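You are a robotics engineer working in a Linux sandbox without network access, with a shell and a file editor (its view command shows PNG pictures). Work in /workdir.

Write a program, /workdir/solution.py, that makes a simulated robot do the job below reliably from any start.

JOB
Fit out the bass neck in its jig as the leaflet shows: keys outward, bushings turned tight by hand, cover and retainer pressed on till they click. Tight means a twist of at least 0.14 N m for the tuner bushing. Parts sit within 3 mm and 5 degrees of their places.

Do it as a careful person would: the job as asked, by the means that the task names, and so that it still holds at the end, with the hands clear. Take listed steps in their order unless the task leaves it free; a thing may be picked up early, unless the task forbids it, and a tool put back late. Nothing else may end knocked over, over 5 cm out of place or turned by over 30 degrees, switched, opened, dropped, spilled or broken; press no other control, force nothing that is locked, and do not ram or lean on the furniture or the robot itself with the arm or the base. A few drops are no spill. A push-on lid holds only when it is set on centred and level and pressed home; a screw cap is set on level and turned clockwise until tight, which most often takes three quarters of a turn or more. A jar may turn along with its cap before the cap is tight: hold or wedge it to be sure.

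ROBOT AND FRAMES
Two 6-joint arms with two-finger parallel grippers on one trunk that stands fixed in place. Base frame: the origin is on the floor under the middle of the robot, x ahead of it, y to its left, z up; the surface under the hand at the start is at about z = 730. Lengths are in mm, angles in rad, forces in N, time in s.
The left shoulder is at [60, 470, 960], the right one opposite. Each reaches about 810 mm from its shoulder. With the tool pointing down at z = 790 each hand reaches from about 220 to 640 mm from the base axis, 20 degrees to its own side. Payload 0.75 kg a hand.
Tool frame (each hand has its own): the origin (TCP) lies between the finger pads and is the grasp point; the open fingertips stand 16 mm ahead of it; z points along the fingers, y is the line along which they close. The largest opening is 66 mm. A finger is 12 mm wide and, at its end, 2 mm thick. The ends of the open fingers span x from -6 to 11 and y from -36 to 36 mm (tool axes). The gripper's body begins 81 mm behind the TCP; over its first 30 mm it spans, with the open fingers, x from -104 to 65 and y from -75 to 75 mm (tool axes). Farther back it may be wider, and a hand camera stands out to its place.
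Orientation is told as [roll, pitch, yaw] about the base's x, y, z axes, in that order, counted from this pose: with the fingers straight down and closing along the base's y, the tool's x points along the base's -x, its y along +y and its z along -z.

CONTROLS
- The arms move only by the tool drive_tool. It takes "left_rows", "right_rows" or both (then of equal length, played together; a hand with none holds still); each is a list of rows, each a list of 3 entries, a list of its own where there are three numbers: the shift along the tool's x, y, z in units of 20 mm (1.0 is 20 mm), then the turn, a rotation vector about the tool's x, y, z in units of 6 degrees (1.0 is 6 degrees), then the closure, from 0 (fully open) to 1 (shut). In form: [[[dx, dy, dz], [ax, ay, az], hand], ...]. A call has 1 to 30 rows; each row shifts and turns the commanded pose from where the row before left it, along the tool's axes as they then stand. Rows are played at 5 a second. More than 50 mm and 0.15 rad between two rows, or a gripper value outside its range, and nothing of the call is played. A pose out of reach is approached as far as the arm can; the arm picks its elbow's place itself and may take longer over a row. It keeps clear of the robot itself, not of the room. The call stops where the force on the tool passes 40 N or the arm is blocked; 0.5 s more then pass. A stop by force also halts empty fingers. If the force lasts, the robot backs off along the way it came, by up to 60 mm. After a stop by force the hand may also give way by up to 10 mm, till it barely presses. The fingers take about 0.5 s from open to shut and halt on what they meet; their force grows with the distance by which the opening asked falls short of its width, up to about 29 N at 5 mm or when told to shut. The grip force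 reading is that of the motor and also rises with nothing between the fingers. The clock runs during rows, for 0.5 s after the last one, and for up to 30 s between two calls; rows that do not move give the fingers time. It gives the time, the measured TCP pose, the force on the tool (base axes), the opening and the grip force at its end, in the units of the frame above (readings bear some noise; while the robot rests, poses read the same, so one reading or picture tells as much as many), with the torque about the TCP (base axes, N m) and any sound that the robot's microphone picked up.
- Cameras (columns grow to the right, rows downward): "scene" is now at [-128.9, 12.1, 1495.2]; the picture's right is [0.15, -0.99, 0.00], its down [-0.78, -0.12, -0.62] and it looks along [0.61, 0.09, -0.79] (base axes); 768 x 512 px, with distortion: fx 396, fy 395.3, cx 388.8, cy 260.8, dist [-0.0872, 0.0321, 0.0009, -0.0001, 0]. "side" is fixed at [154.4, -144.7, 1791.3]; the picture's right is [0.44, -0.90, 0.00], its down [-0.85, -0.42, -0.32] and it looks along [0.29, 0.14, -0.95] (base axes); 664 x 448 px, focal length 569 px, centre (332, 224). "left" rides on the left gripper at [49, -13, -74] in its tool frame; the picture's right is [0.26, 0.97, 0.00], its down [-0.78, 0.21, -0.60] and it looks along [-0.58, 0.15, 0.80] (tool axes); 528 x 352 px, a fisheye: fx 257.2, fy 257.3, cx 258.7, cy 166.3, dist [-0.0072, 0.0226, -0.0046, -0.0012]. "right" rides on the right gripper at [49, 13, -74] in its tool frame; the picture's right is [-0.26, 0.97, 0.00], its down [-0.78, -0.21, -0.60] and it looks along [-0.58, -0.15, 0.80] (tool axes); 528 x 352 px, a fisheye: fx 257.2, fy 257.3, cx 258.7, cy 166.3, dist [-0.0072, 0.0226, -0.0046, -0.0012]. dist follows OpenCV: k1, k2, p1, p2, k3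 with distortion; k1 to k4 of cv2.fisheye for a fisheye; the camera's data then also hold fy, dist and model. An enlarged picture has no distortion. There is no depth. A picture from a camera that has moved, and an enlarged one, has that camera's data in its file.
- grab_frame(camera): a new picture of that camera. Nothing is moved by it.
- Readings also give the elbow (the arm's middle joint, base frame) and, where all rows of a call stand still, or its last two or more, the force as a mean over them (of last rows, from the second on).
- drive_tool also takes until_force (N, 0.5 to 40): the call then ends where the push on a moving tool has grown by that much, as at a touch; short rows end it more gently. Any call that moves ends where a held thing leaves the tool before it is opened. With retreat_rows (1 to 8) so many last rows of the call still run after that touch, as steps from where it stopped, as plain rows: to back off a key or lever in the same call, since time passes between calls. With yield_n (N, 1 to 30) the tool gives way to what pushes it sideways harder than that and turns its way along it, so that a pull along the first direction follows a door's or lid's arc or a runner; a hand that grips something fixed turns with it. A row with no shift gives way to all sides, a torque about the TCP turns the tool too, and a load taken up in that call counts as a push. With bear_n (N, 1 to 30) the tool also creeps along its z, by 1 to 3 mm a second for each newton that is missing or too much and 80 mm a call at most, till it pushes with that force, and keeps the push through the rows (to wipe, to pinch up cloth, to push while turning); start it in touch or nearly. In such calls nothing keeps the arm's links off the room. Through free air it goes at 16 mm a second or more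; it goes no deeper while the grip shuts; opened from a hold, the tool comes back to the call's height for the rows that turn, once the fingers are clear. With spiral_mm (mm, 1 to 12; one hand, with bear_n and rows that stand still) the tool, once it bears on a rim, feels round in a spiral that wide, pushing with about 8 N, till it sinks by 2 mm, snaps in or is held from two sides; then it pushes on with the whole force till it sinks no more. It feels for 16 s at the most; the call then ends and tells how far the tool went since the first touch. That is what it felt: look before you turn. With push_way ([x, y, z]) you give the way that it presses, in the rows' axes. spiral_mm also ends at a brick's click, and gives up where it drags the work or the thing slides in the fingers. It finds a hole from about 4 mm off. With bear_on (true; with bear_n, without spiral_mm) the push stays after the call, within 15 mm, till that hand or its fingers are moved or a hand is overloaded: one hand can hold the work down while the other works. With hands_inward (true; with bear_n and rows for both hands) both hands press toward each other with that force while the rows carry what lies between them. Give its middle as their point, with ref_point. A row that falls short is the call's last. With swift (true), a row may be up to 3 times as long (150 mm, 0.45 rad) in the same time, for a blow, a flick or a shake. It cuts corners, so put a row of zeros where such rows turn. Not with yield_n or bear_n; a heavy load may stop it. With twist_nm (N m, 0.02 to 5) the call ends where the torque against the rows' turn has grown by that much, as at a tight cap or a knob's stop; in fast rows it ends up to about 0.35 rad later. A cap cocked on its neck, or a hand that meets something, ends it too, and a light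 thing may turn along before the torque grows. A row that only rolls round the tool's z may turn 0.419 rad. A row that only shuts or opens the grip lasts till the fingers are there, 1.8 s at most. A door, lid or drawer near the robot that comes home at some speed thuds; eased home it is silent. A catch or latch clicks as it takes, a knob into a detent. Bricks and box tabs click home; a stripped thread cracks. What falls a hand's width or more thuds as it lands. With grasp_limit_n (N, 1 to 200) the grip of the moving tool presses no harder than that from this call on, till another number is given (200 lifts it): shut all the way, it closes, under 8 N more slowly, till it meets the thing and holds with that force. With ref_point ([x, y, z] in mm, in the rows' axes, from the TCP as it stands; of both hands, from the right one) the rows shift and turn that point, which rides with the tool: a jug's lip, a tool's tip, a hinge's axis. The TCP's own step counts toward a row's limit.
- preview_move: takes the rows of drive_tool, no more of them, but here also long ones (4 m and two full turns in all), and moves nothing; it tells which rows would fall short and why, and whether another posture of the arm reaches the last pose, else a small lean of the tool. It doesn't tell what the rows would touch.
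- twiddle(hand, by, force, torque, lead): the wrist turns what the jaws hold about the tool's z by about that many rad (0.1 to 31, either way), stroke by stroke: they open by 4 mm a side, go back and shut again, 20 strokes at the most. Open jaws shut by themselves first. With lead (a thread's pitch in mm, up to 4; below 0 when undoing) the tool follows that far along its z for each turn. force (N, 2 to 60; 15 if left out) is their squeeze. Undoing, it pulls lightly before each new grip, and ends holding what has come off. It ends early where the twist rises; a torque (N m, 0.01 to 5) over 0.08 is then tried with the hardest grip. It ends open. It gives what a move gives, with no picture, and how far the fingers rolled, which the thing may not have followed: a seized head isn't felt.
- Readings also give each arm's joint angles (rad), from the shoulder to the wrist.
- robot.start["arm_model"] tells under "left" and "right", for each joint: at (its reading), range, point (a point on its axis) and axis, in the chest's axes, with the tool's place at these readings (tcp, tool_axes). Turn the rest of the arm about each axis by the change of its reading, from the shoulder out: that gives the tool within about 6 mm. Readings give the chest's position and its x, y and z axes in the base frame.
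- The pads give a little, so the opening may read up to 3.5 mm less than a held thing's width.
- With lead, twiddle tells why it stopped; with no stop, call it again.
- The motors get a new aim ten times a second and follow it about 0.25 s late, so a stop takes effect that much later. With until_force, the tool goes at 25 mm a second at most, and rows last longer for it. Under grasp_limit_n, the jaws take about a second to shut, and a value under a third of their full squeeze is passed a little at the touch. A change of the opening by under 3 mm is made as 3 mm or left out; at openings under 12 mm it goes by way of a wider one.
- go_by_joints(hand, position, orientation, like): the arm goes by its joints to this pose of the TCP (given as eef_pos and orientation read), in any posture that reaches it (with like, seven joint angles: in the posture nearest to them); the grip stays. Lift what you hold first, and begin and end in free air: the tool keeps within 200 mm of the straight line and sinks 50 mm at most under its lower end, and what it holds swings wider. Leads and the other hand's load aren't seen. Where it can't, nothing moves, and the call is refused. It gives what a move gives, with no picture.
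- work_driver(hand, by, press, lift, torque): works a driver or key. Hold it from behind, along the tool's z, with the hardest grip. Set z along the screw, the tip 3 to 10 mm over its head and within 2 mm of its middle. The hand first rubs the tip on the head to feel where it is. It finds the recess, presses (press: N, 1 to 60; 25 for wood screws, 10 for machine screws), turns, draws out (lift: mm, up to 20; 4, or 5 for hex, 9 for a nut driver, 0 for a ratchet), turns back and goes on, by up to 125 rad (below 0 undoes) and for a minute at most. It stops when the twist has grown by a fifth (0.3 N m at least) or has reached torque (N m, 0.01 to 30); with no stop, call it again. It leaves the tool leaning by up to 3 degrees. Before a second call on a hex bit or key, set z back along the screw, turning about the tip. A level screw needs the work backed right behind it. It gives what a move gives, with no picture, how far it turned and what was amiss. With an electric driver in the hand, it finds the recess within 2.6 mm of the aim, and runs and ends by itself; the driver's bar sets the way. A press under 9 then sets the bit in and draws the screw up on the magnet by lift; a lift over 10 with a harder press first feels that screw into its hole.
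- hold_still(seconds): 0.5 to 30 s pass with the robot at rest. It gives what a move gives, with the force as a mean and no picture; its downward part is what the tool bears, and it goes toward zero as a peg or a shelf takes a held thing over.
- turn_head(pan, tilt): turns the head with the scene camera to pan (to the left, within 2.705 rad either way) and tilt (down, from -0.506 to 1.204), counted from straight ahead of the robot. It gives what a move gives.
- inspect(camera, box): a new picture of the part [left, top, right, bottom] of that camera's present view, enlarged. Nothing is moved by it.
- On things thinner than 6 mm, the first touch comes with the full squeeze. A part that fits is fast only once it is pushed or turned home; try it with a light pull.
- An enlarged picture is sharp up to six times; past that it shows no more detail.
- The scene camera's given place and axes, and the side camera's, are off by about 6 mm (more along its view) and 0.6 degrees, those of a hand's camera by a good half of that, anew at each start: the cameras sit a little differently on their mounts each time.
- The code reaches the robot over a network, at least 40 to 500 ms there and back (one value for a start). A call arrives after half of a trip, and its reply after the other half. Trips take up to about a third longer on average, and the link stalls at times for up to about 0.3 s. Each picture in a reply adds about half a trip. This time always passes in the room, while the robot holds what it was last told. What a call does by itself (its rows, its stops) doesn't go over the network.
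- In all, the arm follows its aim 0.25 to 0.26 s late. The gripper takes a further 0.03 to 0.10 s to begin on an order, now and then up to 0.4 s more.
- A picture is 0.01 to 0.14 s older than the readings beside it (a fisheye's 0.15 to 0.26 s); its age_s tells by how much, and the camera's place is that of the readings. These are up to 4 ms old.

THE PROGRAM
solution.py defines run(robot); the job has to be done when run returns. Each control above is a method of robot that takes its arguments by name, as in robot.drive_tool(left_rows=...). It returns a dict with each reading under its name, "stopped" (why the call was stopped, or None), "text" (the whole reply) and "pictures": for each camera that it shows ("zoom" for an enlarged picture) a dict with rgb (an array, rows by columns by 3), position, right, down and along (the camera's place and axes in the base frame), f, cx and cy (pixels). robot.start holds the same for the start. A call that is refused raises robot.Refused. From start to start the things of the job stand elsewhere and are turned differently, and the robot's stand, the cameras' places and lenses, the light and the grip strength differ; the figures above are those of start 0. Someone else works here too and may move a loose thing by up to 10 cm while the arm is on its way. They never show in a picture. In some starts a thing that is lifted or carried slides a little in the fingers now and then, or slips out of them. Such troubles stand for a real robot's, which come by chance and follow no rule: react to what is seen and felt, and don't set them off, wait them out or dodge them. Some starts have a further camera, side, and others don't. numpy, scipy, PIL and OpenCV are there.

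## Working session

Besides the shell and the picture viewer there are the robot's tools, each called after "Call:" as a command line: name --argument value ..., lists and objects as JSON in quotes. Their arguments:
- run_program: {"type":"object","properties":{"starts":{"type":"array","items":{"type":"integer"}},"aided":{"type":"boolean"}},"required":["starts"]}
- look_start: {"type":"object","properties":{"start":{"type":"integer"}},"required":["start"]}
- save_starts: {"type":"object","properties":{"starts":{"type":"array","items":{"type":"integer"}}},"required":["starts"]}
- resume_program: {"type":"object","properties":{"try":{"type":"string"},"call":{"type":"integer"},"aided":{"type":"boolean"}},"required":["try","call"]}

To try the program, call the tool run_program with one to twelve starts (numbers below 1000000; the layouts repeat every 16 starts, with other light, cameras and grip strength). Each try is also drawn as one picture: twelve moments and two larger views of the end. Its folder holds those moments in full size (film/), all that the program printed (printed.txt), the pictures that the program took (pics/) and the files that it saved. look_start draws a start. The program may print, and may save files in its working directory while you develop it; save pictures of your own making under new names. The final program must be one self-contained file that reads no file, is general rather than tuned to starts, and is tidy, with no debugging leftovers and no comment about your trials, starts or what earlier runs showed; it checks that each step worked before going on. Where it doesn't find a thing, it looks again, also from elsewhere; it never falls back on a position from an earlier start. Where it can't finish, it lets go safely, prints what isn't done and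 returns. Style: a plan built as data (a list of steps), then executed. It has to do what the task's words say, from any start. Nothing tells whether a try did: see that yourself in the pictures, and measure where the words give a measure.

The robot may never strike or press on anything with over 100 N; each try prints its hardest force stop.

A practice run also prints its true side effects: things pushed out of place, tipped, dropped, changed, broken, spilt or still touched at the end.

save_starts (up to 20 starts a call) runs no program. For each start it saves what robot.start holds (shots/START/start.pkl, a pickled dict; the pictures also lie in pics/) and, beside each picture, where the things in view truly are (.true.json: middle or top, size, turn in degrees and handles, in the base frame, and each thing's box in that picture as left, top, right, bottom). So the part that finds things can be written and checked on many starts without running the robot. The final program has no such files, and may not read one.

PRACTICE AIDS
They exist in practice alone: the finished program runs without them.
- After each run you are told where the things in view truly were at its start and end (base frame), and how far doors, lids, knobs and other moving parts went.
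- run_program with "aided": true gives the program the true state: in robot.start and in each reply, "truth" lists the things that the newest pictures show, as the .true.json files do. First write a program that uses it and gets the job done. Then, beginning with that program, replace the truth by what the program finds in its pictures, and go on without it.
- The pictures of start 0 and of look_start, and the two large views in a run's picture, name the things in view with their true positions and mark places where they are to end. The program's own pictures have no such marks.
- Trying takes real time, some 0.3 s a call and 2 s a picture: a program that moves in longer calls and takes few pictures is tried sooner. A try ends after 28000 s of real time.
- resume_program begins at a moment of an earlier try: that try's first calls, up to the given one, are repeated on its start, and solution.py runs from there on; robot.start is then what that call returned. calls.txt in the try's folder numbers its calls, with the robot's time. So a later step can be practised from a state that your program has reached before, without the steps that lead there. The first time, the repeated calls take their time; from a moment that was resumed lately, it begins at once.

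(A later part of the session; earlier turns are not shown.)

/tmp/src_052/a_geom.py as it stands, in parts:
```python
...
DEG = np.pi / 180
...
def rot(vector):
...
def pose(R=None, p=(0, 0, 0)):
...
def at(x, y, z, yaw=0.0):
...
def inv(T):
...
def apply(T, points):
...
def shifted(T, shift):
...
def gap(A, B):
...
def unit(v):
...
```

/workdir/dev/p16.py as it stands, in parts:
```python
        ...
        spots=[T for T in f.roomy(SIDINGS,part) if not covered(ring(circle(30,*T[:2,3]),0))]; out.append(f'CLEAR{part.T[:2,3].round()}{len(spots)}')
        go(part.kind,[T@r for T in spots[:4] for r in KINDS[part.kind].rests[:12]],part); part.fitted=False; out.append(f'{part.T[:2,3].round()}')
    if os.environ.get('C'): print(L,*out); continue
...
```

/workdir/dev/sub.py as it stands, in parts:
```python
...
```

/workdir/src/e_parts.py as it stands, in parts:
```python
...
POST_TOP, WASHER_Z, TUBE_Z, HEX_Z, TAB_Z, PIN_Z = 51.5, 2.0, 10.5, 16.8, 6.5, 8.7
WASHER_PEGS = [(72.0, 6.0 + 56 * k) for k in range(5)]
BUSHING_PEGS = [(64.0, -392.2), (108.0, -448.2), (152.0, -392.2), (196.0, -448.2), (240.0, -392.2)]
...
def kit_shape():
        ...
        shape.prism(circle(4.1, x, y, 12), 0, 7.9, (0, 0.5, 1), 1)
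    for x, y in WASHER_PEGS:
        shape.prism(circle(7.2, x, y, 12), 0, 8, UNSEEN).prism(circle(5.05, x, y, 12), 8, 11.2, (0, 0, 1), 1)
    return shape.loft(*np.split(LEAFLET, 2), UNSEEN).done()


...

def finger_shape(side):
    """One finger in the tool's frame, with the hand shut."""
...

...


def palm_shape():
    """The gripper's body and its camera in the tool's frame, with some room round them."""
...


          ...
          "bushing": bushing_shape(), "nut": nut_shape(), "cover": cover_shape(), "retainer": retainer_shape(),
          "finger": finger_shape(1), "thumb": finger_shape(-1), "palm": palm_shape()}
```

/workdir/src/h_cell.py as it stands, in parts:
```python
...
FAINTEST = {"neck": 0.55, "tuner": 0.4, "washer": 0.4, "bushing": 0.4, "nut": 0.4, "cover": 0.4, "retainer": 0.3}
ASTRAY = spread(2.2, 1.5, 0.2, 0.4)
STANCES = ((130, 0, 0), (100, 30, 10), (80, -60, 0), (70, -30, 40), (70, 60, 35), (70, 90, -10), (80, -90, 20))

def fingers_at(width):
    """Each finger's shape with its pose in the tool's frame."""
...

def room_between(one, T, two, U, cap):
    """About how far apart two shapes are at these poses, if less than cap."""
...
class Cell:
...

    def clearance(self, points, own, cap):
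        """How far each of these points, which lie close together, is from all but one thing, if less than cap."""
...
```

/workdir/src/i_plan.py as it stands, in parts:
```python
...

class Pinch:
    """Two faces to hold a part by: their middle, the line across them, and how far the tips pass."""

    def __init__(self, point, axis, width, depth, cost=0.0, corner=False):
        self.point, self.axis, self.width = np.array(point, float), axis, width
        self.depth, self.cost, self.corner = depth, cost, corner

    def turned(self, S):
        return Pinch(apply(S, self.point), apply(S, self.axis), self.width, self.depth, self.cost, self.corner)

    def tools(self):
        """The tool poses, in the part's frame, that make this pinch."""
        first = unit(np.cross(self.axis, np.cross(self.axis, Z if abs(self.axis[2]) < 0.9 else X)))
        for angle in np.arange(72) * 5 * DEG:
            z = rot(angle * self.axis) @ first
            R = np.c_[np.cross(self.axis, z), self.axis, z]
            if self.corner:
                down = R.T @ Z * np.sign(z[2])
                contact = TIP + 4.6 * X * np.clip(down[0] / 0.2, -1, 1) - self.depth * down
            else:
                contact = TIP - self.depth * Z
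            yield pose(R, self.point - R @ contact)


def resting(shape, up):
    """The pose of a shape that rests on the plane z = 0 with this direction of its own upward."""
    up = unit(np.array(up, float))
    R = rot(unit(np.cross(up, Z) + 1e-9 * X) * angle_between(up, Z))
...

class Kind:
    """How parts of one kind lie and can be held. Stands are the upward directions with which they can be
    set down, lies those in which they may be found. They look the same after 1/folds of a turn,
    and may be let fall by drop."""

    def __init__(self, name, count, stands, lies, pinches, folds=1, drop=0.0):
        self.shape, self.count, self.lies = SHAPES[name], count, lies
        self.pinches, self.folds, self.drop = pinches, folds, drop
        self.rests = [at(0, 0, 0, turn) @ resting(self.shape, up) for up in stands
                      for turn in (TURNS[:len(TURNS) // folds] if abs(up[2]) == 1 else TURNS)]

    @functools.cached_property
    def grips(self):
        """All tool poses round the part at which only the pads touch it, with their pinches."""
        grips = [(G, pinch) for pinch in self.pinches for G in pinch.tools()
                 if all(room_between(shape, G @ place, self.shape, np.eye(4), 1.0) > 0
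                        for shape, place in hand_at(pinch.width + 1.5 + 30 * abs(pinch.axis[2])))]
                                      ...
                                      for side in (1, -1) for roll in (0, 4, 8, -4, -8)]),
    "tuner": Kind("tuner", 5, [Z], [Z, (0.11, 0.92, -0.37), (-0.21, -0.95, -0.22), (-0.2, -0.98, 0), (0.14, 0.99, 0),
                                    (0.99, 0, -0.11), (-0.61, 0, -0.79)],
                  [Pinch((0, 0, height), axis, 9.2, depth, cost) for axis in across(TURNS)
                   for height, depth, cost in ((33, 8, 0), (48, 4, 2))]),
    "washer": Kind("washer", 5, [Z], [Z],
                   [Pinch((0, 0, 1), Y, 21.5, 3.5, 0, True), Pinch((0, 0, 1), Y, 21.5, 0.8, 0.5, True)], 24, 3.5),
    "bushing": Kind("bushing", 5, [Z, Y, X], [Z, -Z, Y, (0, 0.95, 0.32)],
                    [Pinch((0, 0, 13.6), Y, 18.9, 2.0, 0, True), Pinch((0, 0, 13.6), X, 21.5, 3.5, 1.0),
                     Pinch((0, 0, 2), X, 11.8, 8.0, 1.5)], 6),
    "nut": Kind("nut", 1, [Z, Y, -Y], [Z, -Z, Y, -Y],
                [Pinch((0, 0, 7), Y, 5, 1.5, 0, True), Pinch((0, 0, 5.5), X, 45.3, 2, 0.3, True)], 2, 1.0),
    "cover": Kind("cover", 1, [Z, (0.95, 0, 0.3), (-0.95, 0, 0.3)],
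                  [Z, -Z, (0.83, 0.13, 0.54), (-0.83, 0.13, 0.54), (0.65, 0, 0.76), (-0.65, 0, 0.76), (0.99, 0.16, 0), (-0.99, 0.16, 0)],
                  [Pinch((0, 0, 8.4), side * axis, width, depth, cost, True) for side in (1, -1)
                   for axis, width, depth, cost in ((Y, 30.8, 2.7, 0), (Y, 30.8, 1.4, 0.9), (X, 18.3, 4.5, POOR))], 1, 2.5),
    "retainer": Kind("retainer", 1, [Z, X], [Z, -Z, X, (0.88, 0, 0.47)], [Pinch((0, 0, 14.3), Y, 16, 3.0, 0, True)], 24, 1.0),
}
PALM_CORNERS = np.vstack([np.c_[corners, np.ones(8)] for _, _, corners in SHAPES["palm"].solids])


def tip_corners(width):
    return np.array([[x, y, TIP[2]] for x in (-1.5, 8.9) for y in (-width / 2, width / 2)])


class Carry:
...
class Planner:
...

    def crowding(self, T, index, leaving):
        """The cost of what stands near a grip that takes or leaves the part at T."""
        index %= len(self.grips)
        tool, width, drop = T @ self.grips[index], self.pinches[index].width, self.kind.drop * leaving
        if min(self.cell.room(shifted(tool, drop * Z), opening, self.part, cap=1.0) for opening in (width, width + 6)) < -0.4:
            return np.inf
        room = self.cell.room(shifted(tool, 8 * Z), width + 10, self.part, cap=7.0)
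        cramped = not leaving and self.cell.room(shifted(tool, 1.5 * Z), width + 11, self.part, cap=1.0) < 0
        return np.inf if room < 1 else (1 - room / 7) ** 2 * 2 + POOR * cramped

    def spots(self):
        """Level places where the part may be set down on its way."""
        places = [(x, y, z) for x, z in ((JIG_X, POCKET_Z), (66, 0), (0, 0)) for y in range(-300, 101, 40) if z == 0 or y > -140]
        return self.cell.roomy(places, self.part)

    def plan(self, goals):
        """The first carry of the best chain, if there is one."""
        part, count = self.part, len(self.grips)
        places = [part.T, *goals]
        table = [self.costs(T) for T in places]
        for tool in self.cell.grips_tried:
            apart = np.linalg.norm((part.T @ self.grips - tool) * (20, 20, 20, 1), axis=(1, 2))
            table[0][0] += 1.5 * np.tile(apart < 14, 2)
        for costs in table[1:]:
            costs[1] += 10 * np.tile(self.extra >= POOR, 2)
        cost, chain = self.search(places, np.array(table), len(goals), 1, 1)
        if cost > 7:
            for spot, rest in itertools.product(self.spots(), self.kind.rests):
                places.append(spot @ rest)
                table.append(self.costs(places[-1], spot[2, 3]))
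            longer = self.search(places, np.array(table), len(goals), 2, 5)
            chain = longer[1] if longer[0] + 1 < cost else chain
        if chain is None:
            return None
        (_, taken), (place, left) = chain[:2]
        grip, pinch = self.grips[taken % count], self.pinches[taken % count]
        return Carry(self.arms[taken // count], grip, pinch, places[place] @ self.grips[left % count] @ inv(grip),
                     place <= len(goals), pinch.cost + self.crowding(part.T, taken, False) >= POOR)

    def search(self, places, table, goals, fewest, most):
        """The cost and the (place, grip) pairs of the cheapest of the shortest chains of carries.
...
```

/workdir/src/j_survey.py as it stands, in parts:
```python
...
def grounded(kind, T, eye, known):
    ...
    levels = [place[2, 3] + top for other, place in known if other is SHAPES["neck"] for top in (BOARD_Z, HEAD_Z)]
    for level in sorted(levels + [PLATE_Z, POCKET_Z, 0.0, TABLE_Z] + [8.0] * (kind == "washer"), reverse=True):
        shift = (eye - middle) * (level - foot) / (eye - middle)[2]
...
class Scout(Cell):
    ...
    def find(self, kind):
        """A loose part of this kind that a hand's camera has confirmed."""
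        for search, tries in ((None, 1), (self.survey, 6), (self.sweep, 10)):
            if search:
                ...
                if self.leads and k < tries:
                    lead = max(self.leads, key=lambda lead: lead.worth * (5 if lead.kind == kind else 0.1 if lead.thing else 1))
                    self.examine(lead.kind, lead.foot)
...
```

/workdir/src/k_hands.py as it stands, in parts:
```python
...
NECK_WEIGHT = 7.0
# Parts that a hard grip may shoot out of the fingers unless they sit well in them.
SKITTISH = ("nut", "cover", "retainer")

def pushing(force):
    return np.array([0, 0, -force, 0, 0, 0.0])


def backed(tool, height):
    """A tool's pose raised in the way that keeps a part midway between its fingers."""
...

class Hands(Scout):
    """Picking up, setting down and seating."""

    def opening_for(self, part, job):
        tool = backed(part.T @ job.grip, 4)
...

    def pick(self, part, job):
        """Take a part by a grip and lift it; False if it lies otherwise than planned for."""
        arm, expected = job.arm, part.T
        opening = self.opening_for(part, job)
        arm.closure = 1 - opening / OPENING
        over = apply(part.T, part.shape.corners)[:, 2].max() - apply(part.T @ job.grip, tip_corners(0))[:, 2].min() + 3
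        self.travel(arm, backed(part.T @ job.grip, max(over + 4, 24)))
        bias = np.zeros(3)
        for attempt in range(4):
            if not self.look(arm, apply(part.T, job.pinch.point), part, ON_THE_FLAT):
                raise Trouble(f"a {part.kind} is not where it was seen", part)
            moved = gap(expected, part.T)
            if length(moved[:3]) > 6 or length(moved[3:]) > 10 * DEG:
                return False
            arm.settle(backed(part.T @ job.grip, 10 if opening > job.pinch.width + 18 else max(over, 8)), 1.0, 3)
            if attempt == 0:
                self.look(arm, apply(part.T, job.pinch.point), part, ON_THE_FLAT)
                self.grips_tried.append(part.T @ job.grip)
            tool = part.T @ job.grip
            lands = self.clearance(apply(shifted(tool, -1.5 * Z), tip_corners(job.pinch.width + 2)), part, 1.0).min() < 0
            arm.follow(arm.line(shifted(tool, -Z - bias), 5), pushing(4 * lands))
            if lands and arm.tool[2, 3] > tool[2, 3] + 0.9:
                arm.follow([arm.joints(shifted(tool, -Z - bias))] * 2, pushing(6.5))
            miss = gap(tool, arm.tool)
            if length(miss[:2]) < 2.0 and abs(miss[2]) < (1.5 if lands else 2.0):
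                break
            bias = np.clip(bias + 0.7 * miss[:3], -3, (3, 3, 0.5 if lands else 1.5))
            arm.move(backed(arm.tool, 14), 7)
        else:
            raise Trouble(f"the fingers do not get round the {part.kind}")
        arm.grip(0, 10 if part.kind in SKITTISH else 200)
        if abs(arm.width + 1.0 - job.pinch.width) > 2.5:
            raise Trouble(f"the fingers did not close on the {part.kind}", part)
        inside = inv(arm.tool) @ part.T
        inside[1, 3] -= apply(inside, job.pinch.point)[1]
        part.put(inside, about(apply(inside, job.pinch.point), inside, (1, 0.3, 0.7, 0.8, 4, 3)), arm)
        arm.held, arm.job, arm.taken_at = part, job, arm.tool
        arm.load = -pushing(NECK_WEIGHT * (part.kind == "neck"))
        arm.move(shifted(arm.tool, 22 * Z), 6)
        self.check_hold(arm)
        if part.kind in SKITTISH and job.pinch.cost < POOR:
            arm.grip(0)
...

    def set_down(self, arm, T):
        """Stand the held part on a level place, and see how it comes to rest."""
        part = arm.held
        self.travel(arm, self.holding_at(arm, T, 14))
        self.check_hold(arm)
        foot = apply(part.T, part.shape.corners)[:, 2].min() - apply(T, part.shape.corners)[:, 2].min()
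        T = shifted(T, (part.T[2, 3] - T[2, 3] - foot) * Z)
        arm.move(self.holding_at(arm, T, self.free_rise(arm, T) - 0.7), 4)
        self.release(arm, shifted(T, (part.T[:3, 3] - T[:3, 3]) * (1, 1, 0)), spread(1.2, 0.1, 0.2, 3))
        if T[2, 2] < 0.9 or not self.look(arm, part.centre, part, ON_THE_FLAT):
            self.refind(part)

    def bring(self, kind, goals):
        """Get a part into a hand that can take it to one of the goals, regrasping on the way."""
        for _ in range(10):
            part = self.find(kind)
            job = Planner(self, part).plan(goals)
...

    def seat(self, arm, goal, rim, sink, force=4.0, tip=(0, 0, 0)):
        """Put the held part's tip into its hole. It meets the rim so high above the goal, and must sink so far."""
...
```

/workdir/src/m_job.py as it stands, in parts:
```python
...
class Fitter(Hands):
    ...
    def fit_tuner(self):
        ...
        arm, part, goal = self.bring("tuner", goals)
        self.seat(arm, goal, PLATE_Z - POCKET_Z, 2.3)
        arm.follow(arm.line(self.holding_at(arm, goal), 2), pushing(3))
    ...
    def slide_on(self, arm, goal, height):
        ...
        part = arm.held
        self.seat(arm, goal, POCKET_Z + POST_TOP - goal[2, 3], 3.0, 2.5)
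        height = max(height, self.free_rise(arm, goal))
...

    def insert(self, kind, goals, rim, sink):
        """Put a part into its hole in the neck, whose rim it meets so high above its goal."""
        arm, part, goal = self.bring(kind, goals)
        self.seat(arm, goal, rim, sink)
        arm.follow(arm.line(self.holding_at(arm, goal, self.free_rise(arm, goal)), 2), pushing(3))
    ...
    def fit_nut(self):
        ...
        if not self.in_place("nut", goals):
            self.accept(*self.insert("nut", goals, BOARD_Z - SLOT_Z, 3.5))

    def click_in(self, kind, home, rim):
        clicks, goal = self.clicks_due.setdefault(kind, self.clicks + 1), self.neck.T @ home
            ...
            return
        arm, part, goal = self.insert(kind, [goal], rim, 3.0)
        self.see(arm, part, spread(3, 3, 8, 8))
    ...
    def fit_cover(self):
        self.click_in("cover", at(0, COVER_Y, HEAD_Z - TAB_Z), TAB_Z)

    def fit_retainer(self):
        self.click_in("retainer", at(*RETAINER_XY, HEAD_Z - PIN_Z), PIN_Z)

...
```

```bash
cd /workdir && cat dev/off.py && (python dev/p16.py 0 1 2 3 4 5 6 7 > /tmp/p16a_old.txt 2>&1 &) ; (python dev/p16.py 8 9 10 11 12 13 14 15 > /tmp/p16b_old.txt 2>&1 &) ; sleep 8; cat > /tmp/ed1.py <<'E'
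exec(open('/workdir/dev/sub.py').read())
# --- collision claws
cut('e_parts','def finger_shape(side):','def palm_shape','''def finger_shape(side, padded=False):
    """One finger in the tool's frame, with the hand shut: as it looks, or padded as far as it touches things."""
    def section(x0, x1, y0, y1, z):
        return ring(rectangle(x0, x1, *sorted((side * y0, side * y1))), z)

    root, tip = section(-21.7, 19.3, 5.5, 27, -40), section(-1.5, 8.9, 0, 0.7, 16)
    sections = [root, section(-3.5, 10.5, 0.15, 2.4, 14.3), tip] if padded else [root, tip]
    shape = Shape(1.5)
    for lower, upper in zip(sections, sections[1:]):
        shape.loft(lower, upper, (0, 1, 1))
    return shape.loft(section(-29, 27, 7, 30, -81), section(-29, 27, 5.5, 27, -40), UNSEEN).done()


''')
sub('e_parts','''"finger": finger_shape(1), "thumb": finger_shape(-1), "palm": palm_shape()}''','''"finger": finger_shape(1), "thumb": finger_shape(-1), "palm": palm_shape(),
          "padded finger": finger_shape(1, True), "padded thumb": finger_shape(-1, True)}''')
cut('h_cell','def fingers_at(width):','def room_between','''def fingers_at(width, sort=""):
    """Each finger's shape with its pose in the tool's frame."""
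    return [(SHAPES[sort + "finger"], at(0, width / 2, 0)), (SHAPES[sort + "thumb"], at(0, -width / 2, 0))]


def hand_at(width):
    return fingers_at(width, "padded ") + [(SHAPES["palm"], np.eye(4))]


def backed(tool, height):
    """A tool's pose raised in the way that keeps a part midway between its fingers."""
    return shifted(tool, height * unit(Z - tool[:3, 1] * tool[2, 1]))


''')
cut('k_hands','def backed(tool, height):','class Hands','')
sub('h_cell','''    def clearance(self, points, own, cap):''','''    def leeway(self, tool, width, part):
        """The most room that the fingers can have on their way round a part, with the opening and the shift for it."""
        best, sideways = (-np.inf,), unit(np.cross(tool[:3, 1], Z))
        for aside, more in itertools.product((0, 1.5, -1.5), (20, 15, 10, 7)):
            opening = min(OPENING, width + more)
            room = self.room(shifted(backed(tool, 4), aside * sideways), opening, part, cap=LEEWAY) - 0.4 * abs(aside)
            best = max(best, (room, opening, aside * sideways), key=lambda option: option[0])
            if room >= LEEWAY:
                break
        return best

    def clearance(self, points, own, cap):''')
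sub('h_cell','''ASTRAY = ''','''LEEWAY = 3.5
ASTRAY = ''')
# --- pinches and kinds
cut('i_plan','class Pinch:','def resting','''class Pinch:
    """Two faces to hold a part by: their middle, the line across them, and how far the tips pass.
    With corner, it is the tips' lowest corner that passes; steep limits the tool's slant."""

    def __init__(self, point, axis, width, depth, cost=0.0, corner=False, steep=False):
        self.point, self.axis, self.width = np.array(point, float), axis, width
        self.depth, self.cost, self.corner, self.steep = depth, cost, corner, steep

    def turned(self, S):
        return Pinch(apply(S, self.point), apply(S, self.axis), self.width, self.depth, self.cost)

    def tools(self):
        """The tool poses, in the part's frame, that make this pinch."""
        first = unit(np.cross(self.axis, np.cross(self.axis, Z if abs(self.axis[2]) < 0.9 else X)))
        for angle in np.arange(72) * 5 * DEG:
            z = rot(angle * self.axis) @ first
            R = np.c_[np.cross(self.axis, z), self.axis, z]
            if self.corner:
                down = R.T @ Z * np.sign(z[2])
                contact = TIP + np.clip(down[0] / 0.2, -1, 1) * (3.6 * X + down * down[0]) - self.depth * down
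            else:
                contact = TIP - self.depth * Z
            if not self.steep or abs(z[2]) > 0.85:
                yield pose(R, self.point - R @ contact)


''')
cut('i_plan','class Kind:','    @functools.cached_property','''class Kind:
    """How parts of one kind lie and can be held. Stands are the upward directions with which they can be
    set down, lies those in which they may be found; let go with a lean of so many degrees, they right themselves.
    They look the same after 1/folds of a turn, and may be let fall by drop. A squeeze of more than touch
    may shoot them out of the fingers unless they sit well in them."""

    def __init__(self, name, count, stands, lies, pinches, folds=1, drop=0.0, lean=0.0, touch=200):
        self.shape, self.count, self.stands, self.lies = SHAPES[name], count, stands, lies
        self.pinches, self.folds, self.drop, self.lean, self.touch = pinches, folds, drop, lean, touch

    def rests(self, ups):
        """The poses, turned all round, in which a part rests at the origin with these directions upward."""
        return [at(0, 0, 0, turn) @ resting(self.shape, up) for up in ups
                for turn in (TURNS[:len(TURNS) // self.folds] if abs(up[2]) == 1 else TURNS)]

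''')
cut('i_plan','    "tuner": Kind("tuner"','PALM_CORNERS =','''    "tuner": Kind("tuner", 5, [Z], [Z, (0.11, 0.92, -0.37), (-0.21, -0.95, -0.22), (-0.2, -0.98, 0), (0.14, 0.99, 0),
                                    (0.99, 0, -0.11), (-0.61, 0, -0.79)],
                  [Pinch((0, 0, height), axis, 9.2, depth, cost) for axis in across(TURNS)
                   for height, depth, cost in ((33, 8, 0), (29, 4, 1.2), (48, 4, 2))], lean=22),
    "washer": Kind("washer", 5, [Z], [Z], [Pinch((0, 0, 1), Y, 21.5, 3.5, 0, True), Pinch((0, 0, 1), Y, 21.5, 0.8, 2, True)],
                   folds=24, drop=3.5, touch=6),
    "bushing": Kind("bushing", 5, [Z, Y, X], [Z, -Z, Y, (0, 0.95, 0.32)],
                    [Pinch((0, 0, 13.6), Y, 18.9, 2.0, 0, True), Pinch((0, 0, 13.6), X, 21.5, 3.5, 1.0),
                     Pinch((0, 0, 2), X, 11.8, 8.0, 1.5)], folds=6, lean=12),
    "nut": Kind("nut", 1, [Z, Y, -Y], [Z, -Z, Y, -Y],
                [Pinch((0, 0, 7), Y, 5, 1.5, 0, True), Pinch((12, 0, 7), Y, 5, 1.5, 1.0, True),
                 Pinch((-12, 0, 7), Y, 5, 1.5, 1.0, True), Pinch((0, 0, 5.5), X, 45.3, 2, 0.3, True),
                 Pinch((0, 1, 4.5), X, 45.3, 0, 1.5), Pinch((0, -1, 4.5), X, 45.3, 0, 1.5),
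                 Pinch((0, 3.5, 5.5), X, 45.3, 2, 0.8, steep=True), Pinch((0, -3.5, 5.5), X, 45.3, 2, 0.8, steep=True)],
                folds=2, drop=1.0, lean=12, touch=10),
    "cover": Kind("cover", 1, [Z, (0.95, 0, 0.3), (-0.95, 0, 0.3)],
                  [Z, -Z, (0.83, 0.13, 0.54), (-0.83, 0.13, 0.54), (0.65, 0, 0.76), (-0.65, 0, 0.76), (0.99, 0.16, 0), (-0.99, 0.16, 0)],
                  [Pinch((0, 0, 8.4), side * axis, width, depth, cost, True) for side in (1, -1)
                   for axis, width, depth, cost in ((Y, 30.8, 2.7, 0), (Y, 30.8, 1.4, 0.9), (X, 18.3, 4.5, POOR))],
                  drop=2.5, touch=10),
    "retainer": Kind("retainer", 1, [Z, X], [Z, -Z, X, (0.88, 0, 0.47)], [Pinch((0, 0, 14.3), Y, 16, 3.0, 0, True)],
                     folds=24, drop=1.0, touch=10),
}
''')
cut('i_plan','    def crowding(self','        if chain is None:','''    def crowding(self, T, index, leaving):
        """The cost of what stands near a grip that takes or leaves the part at T."""
        index %= len(self.grips)
        tool, width, drop = T @ self.grips[index], self.pinches[index].width, self.kind.drop * leaving
        if min(self.cell.room(shifted(tool, drop * Z), opening, self.part, cap=1.0) for opening in (width, width + 4)) < -0.4:
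            return np.inf
        room = self.cell.room(shifted(tool, 8 * Z), width + 10, self.part, cap=7.0)
        cost = np.inf if room < 0.5 else (1 - room / 7) ** 2 * 2
        if leaving or cost == np.inf:
            return cost
        cramped = self.cell.room(shifted(tool, 1.5 * Z), width + 8, self.part, cap=1.0) < 0
        return cost + POOR * cramped + 0.6 * (LEEWAY - self.cell.leeway(tool, width, self.part)[0])

    def spots(self):
        """Places where the part may be set down on its way, each with the height of the floor round it."""
        places = [(x, y, z) for x, z in ((JIG_X, POCKET_Z), (66, 0), (0, 0)) for y in range(-300, 101, 40) if z == 0 or y > -140]
        pegs = [T for T in WASHER_PEGS if self.part.kind == "washer"
                and all(length(other.centre - T[:3, 3]) > 20 for other in self.cell.parts("washer") if other is not self.part)]
        return [(T, T[2, 3]) for T in self.cell.roomy(places, self.part)] + [(T, 0.0) for T in pegs]

    def plan(self, goals):
        """The first carry of the best chain, if there is one. Ever more ways to set the part down are tried as needed."""
        part, kind, count, up = self.part, self.kind, len(self.grips), self.part.T[2, :3]
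        places = [part.T, *goals]
        table = [self.costs(T) for T in places]
        for tool in self.cell.grips_tried:
            apart = np.linalg.norm((part.T @ self.grips - tool) * (20, 20, 20, 1), axis=(1, 2))
            table[0][0] += 1.5 * np.tile(apart < 14, 2)
        for costs in table[1:]:
            costs[1] += 10 * np.tile(self.extra >= POOR, 2)
        cost, chain = self.search(places, np.array(table), len(goals), 1, 1)
        leaning = [rot(share * kind.lean * DEG * unit(np.cross(Z, up))) @ Z for share in (0.5, 1) if kind.lean and up[2] < 0.9]
        for ups, bearable in ((kind.stands, 7), (leaning, 20), (kind.lies[1:], 40)):
            if cost > bearable and ups:
                for (spot, floor), rest in itertools.product(self.spots(), kind.rests(ups)):
                    places.append(spot @ rest)
                    table.append(self.costs(places[-1], floor))
                longer = self.search(places, np.array(table), len(goals), 2, 5)
                cost, chain = longer if longer[0] + 1 < cost else (cost, chain)
''')
sub('e_parts','WASHER_PEGS = [(72.0, 6.0 + 56 * k) for k in range(5)]','PEG_Z, PEG_TOP = 8.0, 11.2\nWASHER_PEGS = [at(72.0, 6.0 + 56 * k, PEG_Z) for k in range(5)]')
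sub('e_parts','''    for x, y in WASHER_PEGS:
        shape.prism(circle(7.2, x, y, 12), 0, 8, UNSEEN).prism(circle(5.05, x, y, 12), 8, 11.2, (0, 0, 1), 1)''','''    for x, y in (T[:2, 3] for T in WASHER_PEGS):
        shape.prism(circle(7.2, x, y, 12), 0, PEG_Z, UNSEEN).prism(circle(5.05, x, y, 12), PEG_Z, PEG_TOP, (0, 0, 1), 1)''')
sub('j_survey','[8.0] * (kind == "washer")','[PEG_Z] * (kind == "washer")')
sub('m_job','KINDS[part.kind].rests[:12]','KINDS[part.kind].rests([Z])[:12]')
sub('dev/p16.py','KINDS[part.kind].rests[:12]','KINDS[part.kind].rests([Z])[:12]')
# --- hands
cut('k_hands','# Parts that a hard grip','\n\ndef pushing','')
cut('k_hands','    def opening_for','        inside = inv(arm.tool) @ part.T\n        inside[1, 3]','''    def pick(self, part, job):
        """Take a part by a grip and lift it; False if it lies otherwise than planned for."""
        arm, expected, width, touch = job.arm, part.T, job.pinch.width, KINDS[part.kind].touch
        _, opening, aside = self.leeway(part.T @ job.grip, width, part)
        arm.closure = 1 - opening / OPENING
        over = apply(part.T, part.shape.corners)[:, 2].max() - apply(part.T @ job.grip, tip_corners(0))[:, 2].min() + 3
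        self.travel(arm, backed(part.T @ job.grip, max(over + 4, 24)))
        bias = np.zeros(3)
        for attempt in range(4):
            if not self.look(arm, apply(part.T, job.pinch.point), part, ON_THE_FLAT):
                raise Trouble(f"a {part.kind} is not where it was seen", part)
            moved = gap(expected, part.T)
            if length(moved[:3]) > 6 or length(moved[3:]) > 10 * DEG:
                return False
            arm.settle(backed(shifted(part.T @ job.grip, aside), 10 if opening > width + 18 else max(over, 8)), 1.0, 3)
            if attempt == 0:
                self.look(arm, apply(part.T, job.pinch.point), part, ON_THE_FLAT)
                self.grips_tried.append(part.T @ job.grip)
            tool = shifted(part.T @ job.grip, aside)
            lands = self.clearance(apply(shifted(tool, -1.5 * Z), tip_corners(width + 2)), part, 1.0).min() < 0
            arm.follow(arm.line(shifted(tool, -Z - bias), 5), pushing(4 * lands))
            if lands and arm.tool[2, 3] > tool[2, 3] + 0.9 + abs(tool[2, 0]):
                arm.follow([arm.joints(shifted(tool, -Z - bias))] * 2, pushing(6.5))
            miss = gap(tool, arm.tool)[:3]
            closing = miss @ tool[:3, 1]
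            if (abs(closing) < 2 + 0.4 * attempt and length((miss - closing * tool[:3, 1])[:2]) < 2
                    and abs(miss[2]) < (1.2 + abs(tool[2, 0]) if lands else 2.0)):
                break
            if miss[2] < 3.5:
                bias = np.clip(bias + 0.7 * miss, -3, (3, 3, 0.5 if lands else 1.5))
            arm.move(backed(arm.tool, 14), 7)
        else:
            raise Trouble(f"the fingers do not get round the {part.kind}")
        for force in (touch, touch + 5):
            arm.grip(0, min(force, 200))
            if arm.width < width + 0.8:
                break
        if abs(arm.width + 1.0 - width) > 2.5:
            raise Trouble(f"the fingers did not close on the {part.kind}", part)
''')
sub('k_hands','if part.kind in SKITTISH and job.pinch.cost < POOR:','if touch < 200 and job.pinch.cost < POOR:')
cut('k_hands','    def set_down(self','    def bring','''    def set_down(self, arm, T):
        """Stand the held part on a level place or a peg, and see how it comes to rest."""
        part = arm.held
        if any(np.allclose(T[:3, 3], peg[:3, 3], atol=0.1) for peg in WASHER_PEGS):
            self.seat(arm, T, PEG_TOP - PEG_Z, (2.2, 0.8), 2.5)
        else:
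            self.travel(arm, self.holding_at(arm, T, 14))
            self.check_hold(arm)
            foot = apply(part.T, part.shape.corners)[:, 2].min() - apply(T, part.shape.corners)[:, 2].min()
            T = shifted(T, (part.T[2, 3] - T[2, 3] - foot) * Z)
            arm.move(self.holding_at(arm, T, self.free_rise(arm, T) - 0.7), 4)
        self.release(arm, shifted(T, (part.T[:3, 3] - T[:3, 3]) * (1, 1, 0)), spread(1.2, 0.1, 0.2, 3))
        if T[2, 2] < 0.995 or not self.look(arm, part.centre, part, ON_THE_FLAT):
            self.refind(part)

''')
cut('k_hands','    def seat(self',None,'''    def seat(self, arm, goal, rim, sinks, force=4.0):
        """Put the held part into its hole. It meets the rim so high above the goal and is in once it has sunk
        by the first of the sinks, or after a thorough search by the second."""
        part, mouth = arm.held, goal[:3, 3] + rim * Z
        self.travel(arm, self.holding_at(arm, goal, rim + 12))
        for attempt in range(4):
            self.check_hold(arm, mouth)
            arm.settle(self.holding_at(arm, goal, rim + 3.5), 0.8, 3, self.belief[part][:3, 3])
            self.check_hold(arm, mouth)
            arm.move(self.holding_at(arm, goal, rim - 1), 3)
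            bias = np.zeros(3)
            for rounds in range(7):
                if mouth[2] - part.T[2, 3] > sinks[rounds > 2]:
                    return
                search = (arm.stir, arm.wiggle)[rounds % 2]
                search(shifted(self.holding_at(arm, goal, rim - sinks[0] - 0.3), -bias), 1.6 + 0.25 * rounds, pushing(force))
                bias[:2] = np.clip(bias + 0.6 * (part.T[:3, 3] - mouth), -2, 2)[:2]
            arm.move(shifted(arm.tool, 12 * Z), 4)
        raise Trouble(f"the {part.kind} does not go in")
''')
sub('m_job','PLATE_Z - POCKET_Z, 2.3)','PLATE_Z - POCKET_Z, (2.3, 2.0))')
sub('m_job','POCKET_Z + POST_TOP - goal[2, 3], 3.0, 2.5)','POCKET_Z + POST_TOP - goal[2, 3], (3.0, 2.7), 2.5)')
sub('m_job','def insert(self, kind, goals, rim, sink):','def insert(self, kind, goals, rim, sinks):')
sub('m_job','self.seat(arm, goal, rim, sink)','self.seat(arm, goal, rim, sinks)')
sub('m_job','BOARD_Z - SLOT_Z, 3.5))','BOARD_Z - SLOT_Z, (3.5, 1.5)))')
sub('m_job','def click_in(self, kind, home, rim):','def click_in(self, kind, home, rim, sinks):')
sub('m_job','self.insert(kind, [goal], rim, 3.0)','self.insert(kind, [goal], rim, sinks)')
sub('m_job','HEAD_Z - TAB_Z), TAB_Z)','HEAD_Z - TAB_Z), TAB_Z, (3.0, 0.5))')
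sub('m_job','HEAD_Z - PIN_Z), PIN_Z)','HEAD_Z - PIN_Z), PIN_Z, (3.0, 1.5))')
sub('j_survey','''lead = max(self.leads, key=lambda lead: lead.worth * (5 if lead.kind == kind else 0.1 if lead.thing else 1))''','''lead = max(self.leads, key=promise)''')
sub('j_survey','''        """A loose part of this kind that a hand's camera has confirmed."""
''','''        """A loose part of this kind that a hand's camera has confirmed. Of clear leads, that nearest the head comes first."""
        def promise(lead):
            return min(lead.worth, 80) * (5 if lead.kind == kind else 0.1 if lead.thing else 1) - 0.01 * abs(lead.foot[1] + 250)

''')
E
sleep 100; cat /tmp/p16a_old.txt /tmp/p16b_old.txt
```

```text
exec(open('/workdir/dev/lib.py').read()); exec(open('/workdir/dev/harness.py').read())
print=builtins.print
class R: start=dict(t=0); Refused=None
def state(p): return restore(Proxy(R()),glob.glob('/workdir/runs/'+p)[0])
0 tL25:53R25:51 tL55:57R25:51 tL25:53R25:53 tL30:53R20:53 tL35:55R25:52 nL25:55 wR40:56 wL11:52R25:52 wL16:50R25:52 wL11:52R25:52 wL10:52R25:53 bR10:50/0x180:53 bR20:50/20x120:53 bR15:52/20x120:52 bR26:53/25x120:55 bR20:55/30x60:52 nR35:56 cR35:53 rR20:52 18s
1 tL30:55R5:47 tL20:52R10:47 tL40:55R10:46 tL20:52R10:49 tL20:52R5:49 nL20:54 wR15:51 wR25:53 wR35:54 wL6:49R10:51 wL6:49R10:51 bR0:44/0x180:44 bR0:40/0x180:40 bR1:43/0x180:43 bR0:46/0x180:46 bR15:45/0x180:49 nR10:49 cR10:40~R0:49 rR5:46 24s
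2 CLEAR[ 222. -340.]11 bR6:45 [ 186. -385.] tL30:55R5:46 tL25:53R5:48 tL20:53R10:46 tL20:52R5:49 tL25:53R10:49 nL20:54 wR20:54 wR15:50 wR30:55 wL6:50R10:50 wR45:56 bR5:41/0x180:39 bR1:43/0x180:43 bR0:42/0x180:42 bR5:44/0x180:45 bR1:48/0x180:48 nR5:50 cR10:39~R0:48 rR5:46 24s
3 CLEAR[ 241. -319.]9 bR16:52 [ 208. -405.] tL35:54 tL40:56 tL30:56 tL15:51R15:50 tL10:50R20:52 nL5:47 wL31:55 wL35:54 wL40:56 wL40:57 wL0:51R10:50 bR5:48/0x180:49 bR5:50/0x180:51 bR10:50/0x180:52 bR10:52/0x180:55 bR15:53/25x120:54 nR35:56 cR10:45R20:55 rR15:51 12s
4 tL30:53R30:54 tL55:57R40:55 tL45:58R35:54 tL30:54R30:54 tL30:53R35:55 nL40:57 wL26:52R25:52 wL26:52R25:52 wL21:54R25:53 wL16:53R30:54 wL16:53R35:55 bR20:52/25x120:54 bR25:53/25x60:54 bR20:55/30x60:52 bR31:54/35x60:54 bR36:55/40x60:56 nR45:58 cR40:57 rR30:54 10s
5 tL30:53R15:48 tL20:51R15:52 tL20:51R20:50 tL25:52R10:52 tL25:52R15:51 nL20:54 wR25:54 wR35:56 wL15:51R10:50 wL10:50R15:52 wL11:50R20:50 bR5:45/0x180:46 bR6:48/0x180:49 bR5:49/0x180:50 bR10:50/0x180:52 bR16:51/15x120:53 nR15:54 cR5:55 rR5:51 15s
8 tL30:54 tL30:54 tL40:55 tL10:49R25:53 tL45:57 nL5:48 wL30:54 wL30:54 wL40:55 wL40:55 wL10:49R20:50 bR10:52/0x180:54 bR21:52/20x120:54 bR20:51/25x120:54 bR21:54/25x60:53 bR30:54/35x60:54 nR14:49L20:53 cR40:57 rR25:53 19s
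9 tL50:57R10:50 tL45:57R15:50 tL25:53R15:48 tL35:55R15:48 tL30:53R5:51 nL30:55 wR30:54 wR40:56 wR20:53 wL11:50R15:52 wL11:50R15:52 bR0:45/0x180:45 bR5:46/0x180:47 bR10:46/0x180:49 bR10:48/0x180:51 bR20:47/0x180:53 nR17:52 cR10:50 rR5:49 16s
10 CLEAR[  72. -259.]12 nR1:42 [  98. -365.] tL30:54R10:50 tL15:50R10:51 tL45:56 tL20:50R15:48 tL15:51R15:52 nL5:51 wR31:54 wR41:56 wL46:57 wL10:50R10:48 wL10:50R10:48 bR0:45/0x180:45 bR5:47/0x180:48 bR5:50/0x180:48 bR5:50/0x180:51 bR5:53/0x180:54 nR15:54 cR2:55 rR5:50 17s
11 tL35:54 tL15:51R15:50 tL20:51R15:50 tL35:55 tL15:51R10:51 nL5:47 wL35:54 wL36:54 wL40:57 wL45:56 wL0:52R10:49 bR0:48/0x180:48 bR10:48/0x180:50 bR5:50/0x180:51 bR10:51/0x180:54 bR21:51/20x120:54 nR30:56 cR27:54 rR10:52 15s
12 CLEAR[ 233. -342.]9 bR25:55 [  98. -365.] tL35:55R25:54 tL45:56R25:53 tL50:57R30:54 tL35:54R30:55 tL40:55R30:54 nL40:58 wR50:57 wR40:55 wL16:53R25:53 wL21:51R25:53 wL15:53R30:52 bR10:52/0x180:54 bR15:53/20x120:53 bR15:54/25x120:54 bR20:54/25x60:52 bR25:54/30x60:54 nR35:56 cR0:43R30:54 rR20:53 15s
13 tL45:55 tL40:55 tL25:52R20:51 tL15:51R20:52 tL20:50R25:53 nL5:51 wL40:55 wL40:55 wL11:50R15:51 wL10:50R20:50 wL0:50R25:51 bR10:50/0x180:52 bR15:51/15x120:53 bR15:52/20x120:53 bR20:51/25x120:54 bR25:53/30x60:53 nR40:56 cR35:55~ rR20:52 15s
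```

```bash
cd /workdir && sleep 20; tail -n 2 /tmp/p16a_old.txt /tmp/p16b_old.txt; python /tmp/ed1.py && grep -n "WASHER_PEGS\|\.rests\|SKITTISH\|opening_for" -r src dev/harness.py dev/lib.py | cut -c1-150; (python dev/p16.py 0 1 2 3 4 5 6 7 > /tmp/p16a.txt 2>&1 &) ; python dev/p16.py 8 9 10 11 12 13 14 15 > /tmp/p16b.txt 2>&1; sleep 15; cat /tmp/p16a.txt /tmp/p16b.txt
```

```text
==> /tmp/p16a_old.txt <==
6 CLEAR[ 237. -288.]10 nR25:53 [ 120. -365.] tL30:55R25:52 tL40:57 tL20:52R20:51 tL15:52R20:51 tL20:52R25:53 nL10:52 wL41:57 wL45:56 wL10:52R15:50 wL6:50R20:52 wL5:50R20:52 bR10:49/0x180:52 bR10:52/15x120:53 bR10:53/15x120:53 bR16:54/20x120:54 bR25:53/25x60:54 nR35:56 cR30:55 rR20:52 23s
7 tL45:58R15:50 tL25:53R20:53 tL35:55R25:51 tL25:52R25:54 tL25:54R25:54 nL30:56 wR35:54 wL16:50R20:53 wR45:56 wL10:52R25:51 wL15:50R25:51 bR5:49/0x180:51 bR15:49/0x180:53 bR10:51/0x180:54 bR25:50/20x120:53 bR20:54/25x120:56 nR30:54 cR10:57 rR15:51 15s

==> /tmp/p16b_old.txt <==
14 tL40:55 tL40:57 tL15:51R25:53 tL30:56 tL25:54R25:54 nL5:50 wL35:54 wL35:54 wL40:57 wL40:57 wL0:51R25:51 bR10:54/20x120:53 bR25:52/25x120:54 bR20:53/25x60:52 bR25:53/30x60:53 bR35:53/35x60:55 nR2:50~L25:53 cR0:50L30:55 rR25:54 12s
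15 tL25:53 tL25:53 tL35:54 tL35:54 tL40:56 nL0:45 wL25:53 wL26:53 wL30:55 wL35:54 wL40:56 bR5:50/0x180:51 bR10:51/0x180:54 bR15:52/15x120:53 bR15:52/20x120:54 bR25:53/25x60:54 nR35:56 cR40:55 rR20:52 15s
src/e_parts.py:14:WASHER_PEGS = [at(72.0, 6.0 + 56 * k, PEG_Z) for k in range(5)]
src/e_parts.py:48:    for x, y in (T[:2, 3] for T in WASHER_PEGS):
src/i_plan.py:157:        pegs = [T for T in WASHER_PEGS if self.part.kind == "washer"
src/i_plan.py:175:                for (spot, floor), rest in itertools.product(self.spots(), kind.rests(ups)):
src/k_hands.py:102:        if any(np.allclose(T[:3, 3], peg[:3, 3], atol=0.1) for peg in WASHER_PEGS):
src/m_job.py:71:            arm, _, goal = self.bring(part.kind, [T @ rest for T in spots[:4] for rest in KINDS[part.kind].rests([Z])[:12]])
0 tL25:53R25:51 tL55:57R25:51 tL25:53R25:53 tL30:53R20:53 tL35:55R25:52 nL25:55 wR40:56 wL11:52R40:56 wL16:50R40:56 wL11:52R40:56 wL10:52R40:56 bR10:50/0x180:53 bR20:50/20x120:53 bR15:52/20x120:52 bR26:53/25x120:55 bR20:55/30x60:52 nR35:56 cR35:53 rR20:52 25s
1 tL30:55R5:47 tL20:52R10:47 tL40:55R10:46 tL20:52R10:49 tL20:52R5:49 nL20:54 wR15:51 wR25:52 wR35:54 wL10:52R15:51 wL16:51R15:51 bR0:44/0x180:44 bR0:40/0x180:40 bR1:43/0x180:43 bR0:46/0x180:46 bR15:45/0x180:49 nR10:49 cR10:40~R0:49 rR5:46 26s
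2 CLEAR[ 222. -340.]11 bR6:45 [ 186. -385.] tL30:55R5:46 tL25:53R5:48 tL20:53R10:46 tL20:52R5:49 tL25:53R10:49 nL20:54 wR20:53 wR15:50 wR30:55 wL16:51R10:52 wR45:56 bR5:41/0x180:39 bR1:43/0x180:43 bR0:42/0x180:42 bR5:44/0x180:45 bR1:48/0x180:48 nR5:50 cR10:39~R0:48 rR5:46 33s
3 CLEAR[ 241. -319.]9 bR16:52 [ 208. -405.] tL35:54 tL40:56 tL30:56 tL15:51R15:50 tL10:50R20:52 nL5:47 wL31:55 wL35:54 wL40:56 wL40:57 wL0:44R40:56 bR5:47/0x180:49 bR5:50/0x180:51 bR5:51/0x180:52 bR10:52/0x180:55 bR15:53/25x120:54 nR30:56 cR10:45R20:55 rR15:51 20s
4 tL30:53R30:54 tL55:57R40:55 tL45:58R35:54 tL30:54R30:54 tL30:53R35:55 nL40:57 wL26:52R25:52 wL26:52R25:52 wL21:54R25:53 wL16:53R30:54 wL15:53R35:55 bR20:52/25x120:54 bR30:52/30x60:52 bR20:54/25x60:54 bR31:54/35x60:54 bR36:55/40x60:56 nR45:58 cR40:56 rR30:54 22s
8 tL30:54 tL30:54 tL35:57 tL10:49R25:53 tL45:57 nL5:48 wL30:54 wL30:54 wL40:55 wL40:55 wL45:58 bR10:52/0x180:54 bR21:52/20x120:54 bR15:53/25x120:54 bR21:54/25x60:53 bR30:54/35x60:54 nR14:49L20:53 cR40:57 rR25:53 24s
9 tL50:57R10:50 tL45:57R15:50 tL25:53R15:48 tL35:55R15:48 tL30:53R5:51 nL30:55 wR30:54 wR40:56 wR20:53 wL21:52R20:53 wL21:52R20:53 bR0:45/0x180:45 bR5:46/0x180:47 bR5:47/0x180:49 bR10:48/0x180:51 bR20:47/0x180:53 nR12:53 cR10:50 rR5:49 24s
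10 CLEAR[  72. -259.]12 nR1:42 [  98. -365.] tL30:54R10:50 tL15:50R10:51 tL45:56 tL20:50R15:48 tL15:51R15:52 nL5:51 wR31:54 wR41:56 wL46:57 wL5:47R30:54 wL0:49R30:54 bR0:45/0x180:45 bR5:46/0x180:48 bR5:50/0x180:48 bR5:49/0x180:51 bR5:53/0x180:54 nR15:54 cR2:55 rR5:50 16s
11 tL35:54 tL15:51R15:50 tL20:51R15:50 tL35:55 tL15:51R10:51 nL5:47 wL35:54 wL36:55 wL40:57 wL45:56 wL0:44R40:56 bR5:47/0x180:48 bR5:49/0x180:50 bR5:50/0x180:51 bR5:52/0x180:54 bR21:51/20x120:54 nR30:56 cR27:54 rR10:52 12s
12 CLEAR[ 233. -342.]9 bR25:55 [  98. -365.] tL35:55R25:54 tL45:56R25:53 tL50:57R30:54 tL35:54R30:55 tL40:55R30:54 nL40:58 wR50:57 wR40:55 wL25:52R40:55 wL26:52R40:55 wL25:52R40:55 bR10:52/0x180:54 bR15:53/20x120:53 bR15:54/25x120:54 bR20:54/25x60:52 bR25:54/30x60:54 nR30:57 cR0:43R25:55 rR20:53 14s
13 tL45:55 tL40:55 tL25:52R20:51 tL15:51R20:52 tL20:50R25:53 nL5:51 wL40:55 wL40:55 wL50:57 wL45:58 wL10:50R20:49 bR5:51/0x180:52 bR15:51/15x120:53 bR15:52/20x120:53 bR15:53/25x120:54 bR30:51/30x60:53 nR40:56 cR35:55 rR20:52 15s
14 tL40:55 tL40:57 tL15:51R25:53 tL30:56 tL25:54R25:54 nL5:50 wL35:54 wL35:54 wL40:56 wL40:57 wL50:58 bR10:54/20x120:53 bR25:52/25x120:54 bR20:53/25x60:52 bR25:53/30x60:53 bR30:55/35x60:55 nR15:49L25:53 cR0:50L30:55 rR25:54 16s
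15 tL25:53 tL25:53 tL35:54 tL35:54 tL40:57 nL0:45 wL25:53 wL26:53 wL30:55 wL35:54 wL40:56 bR5:50/0x180:51 bR5:52/0x180:54 bR15:52/15x120:53 bR15:52/20x120:54 bR20:54/25x60:54 nR35:56 cR40:55 rR20:52 10s
```

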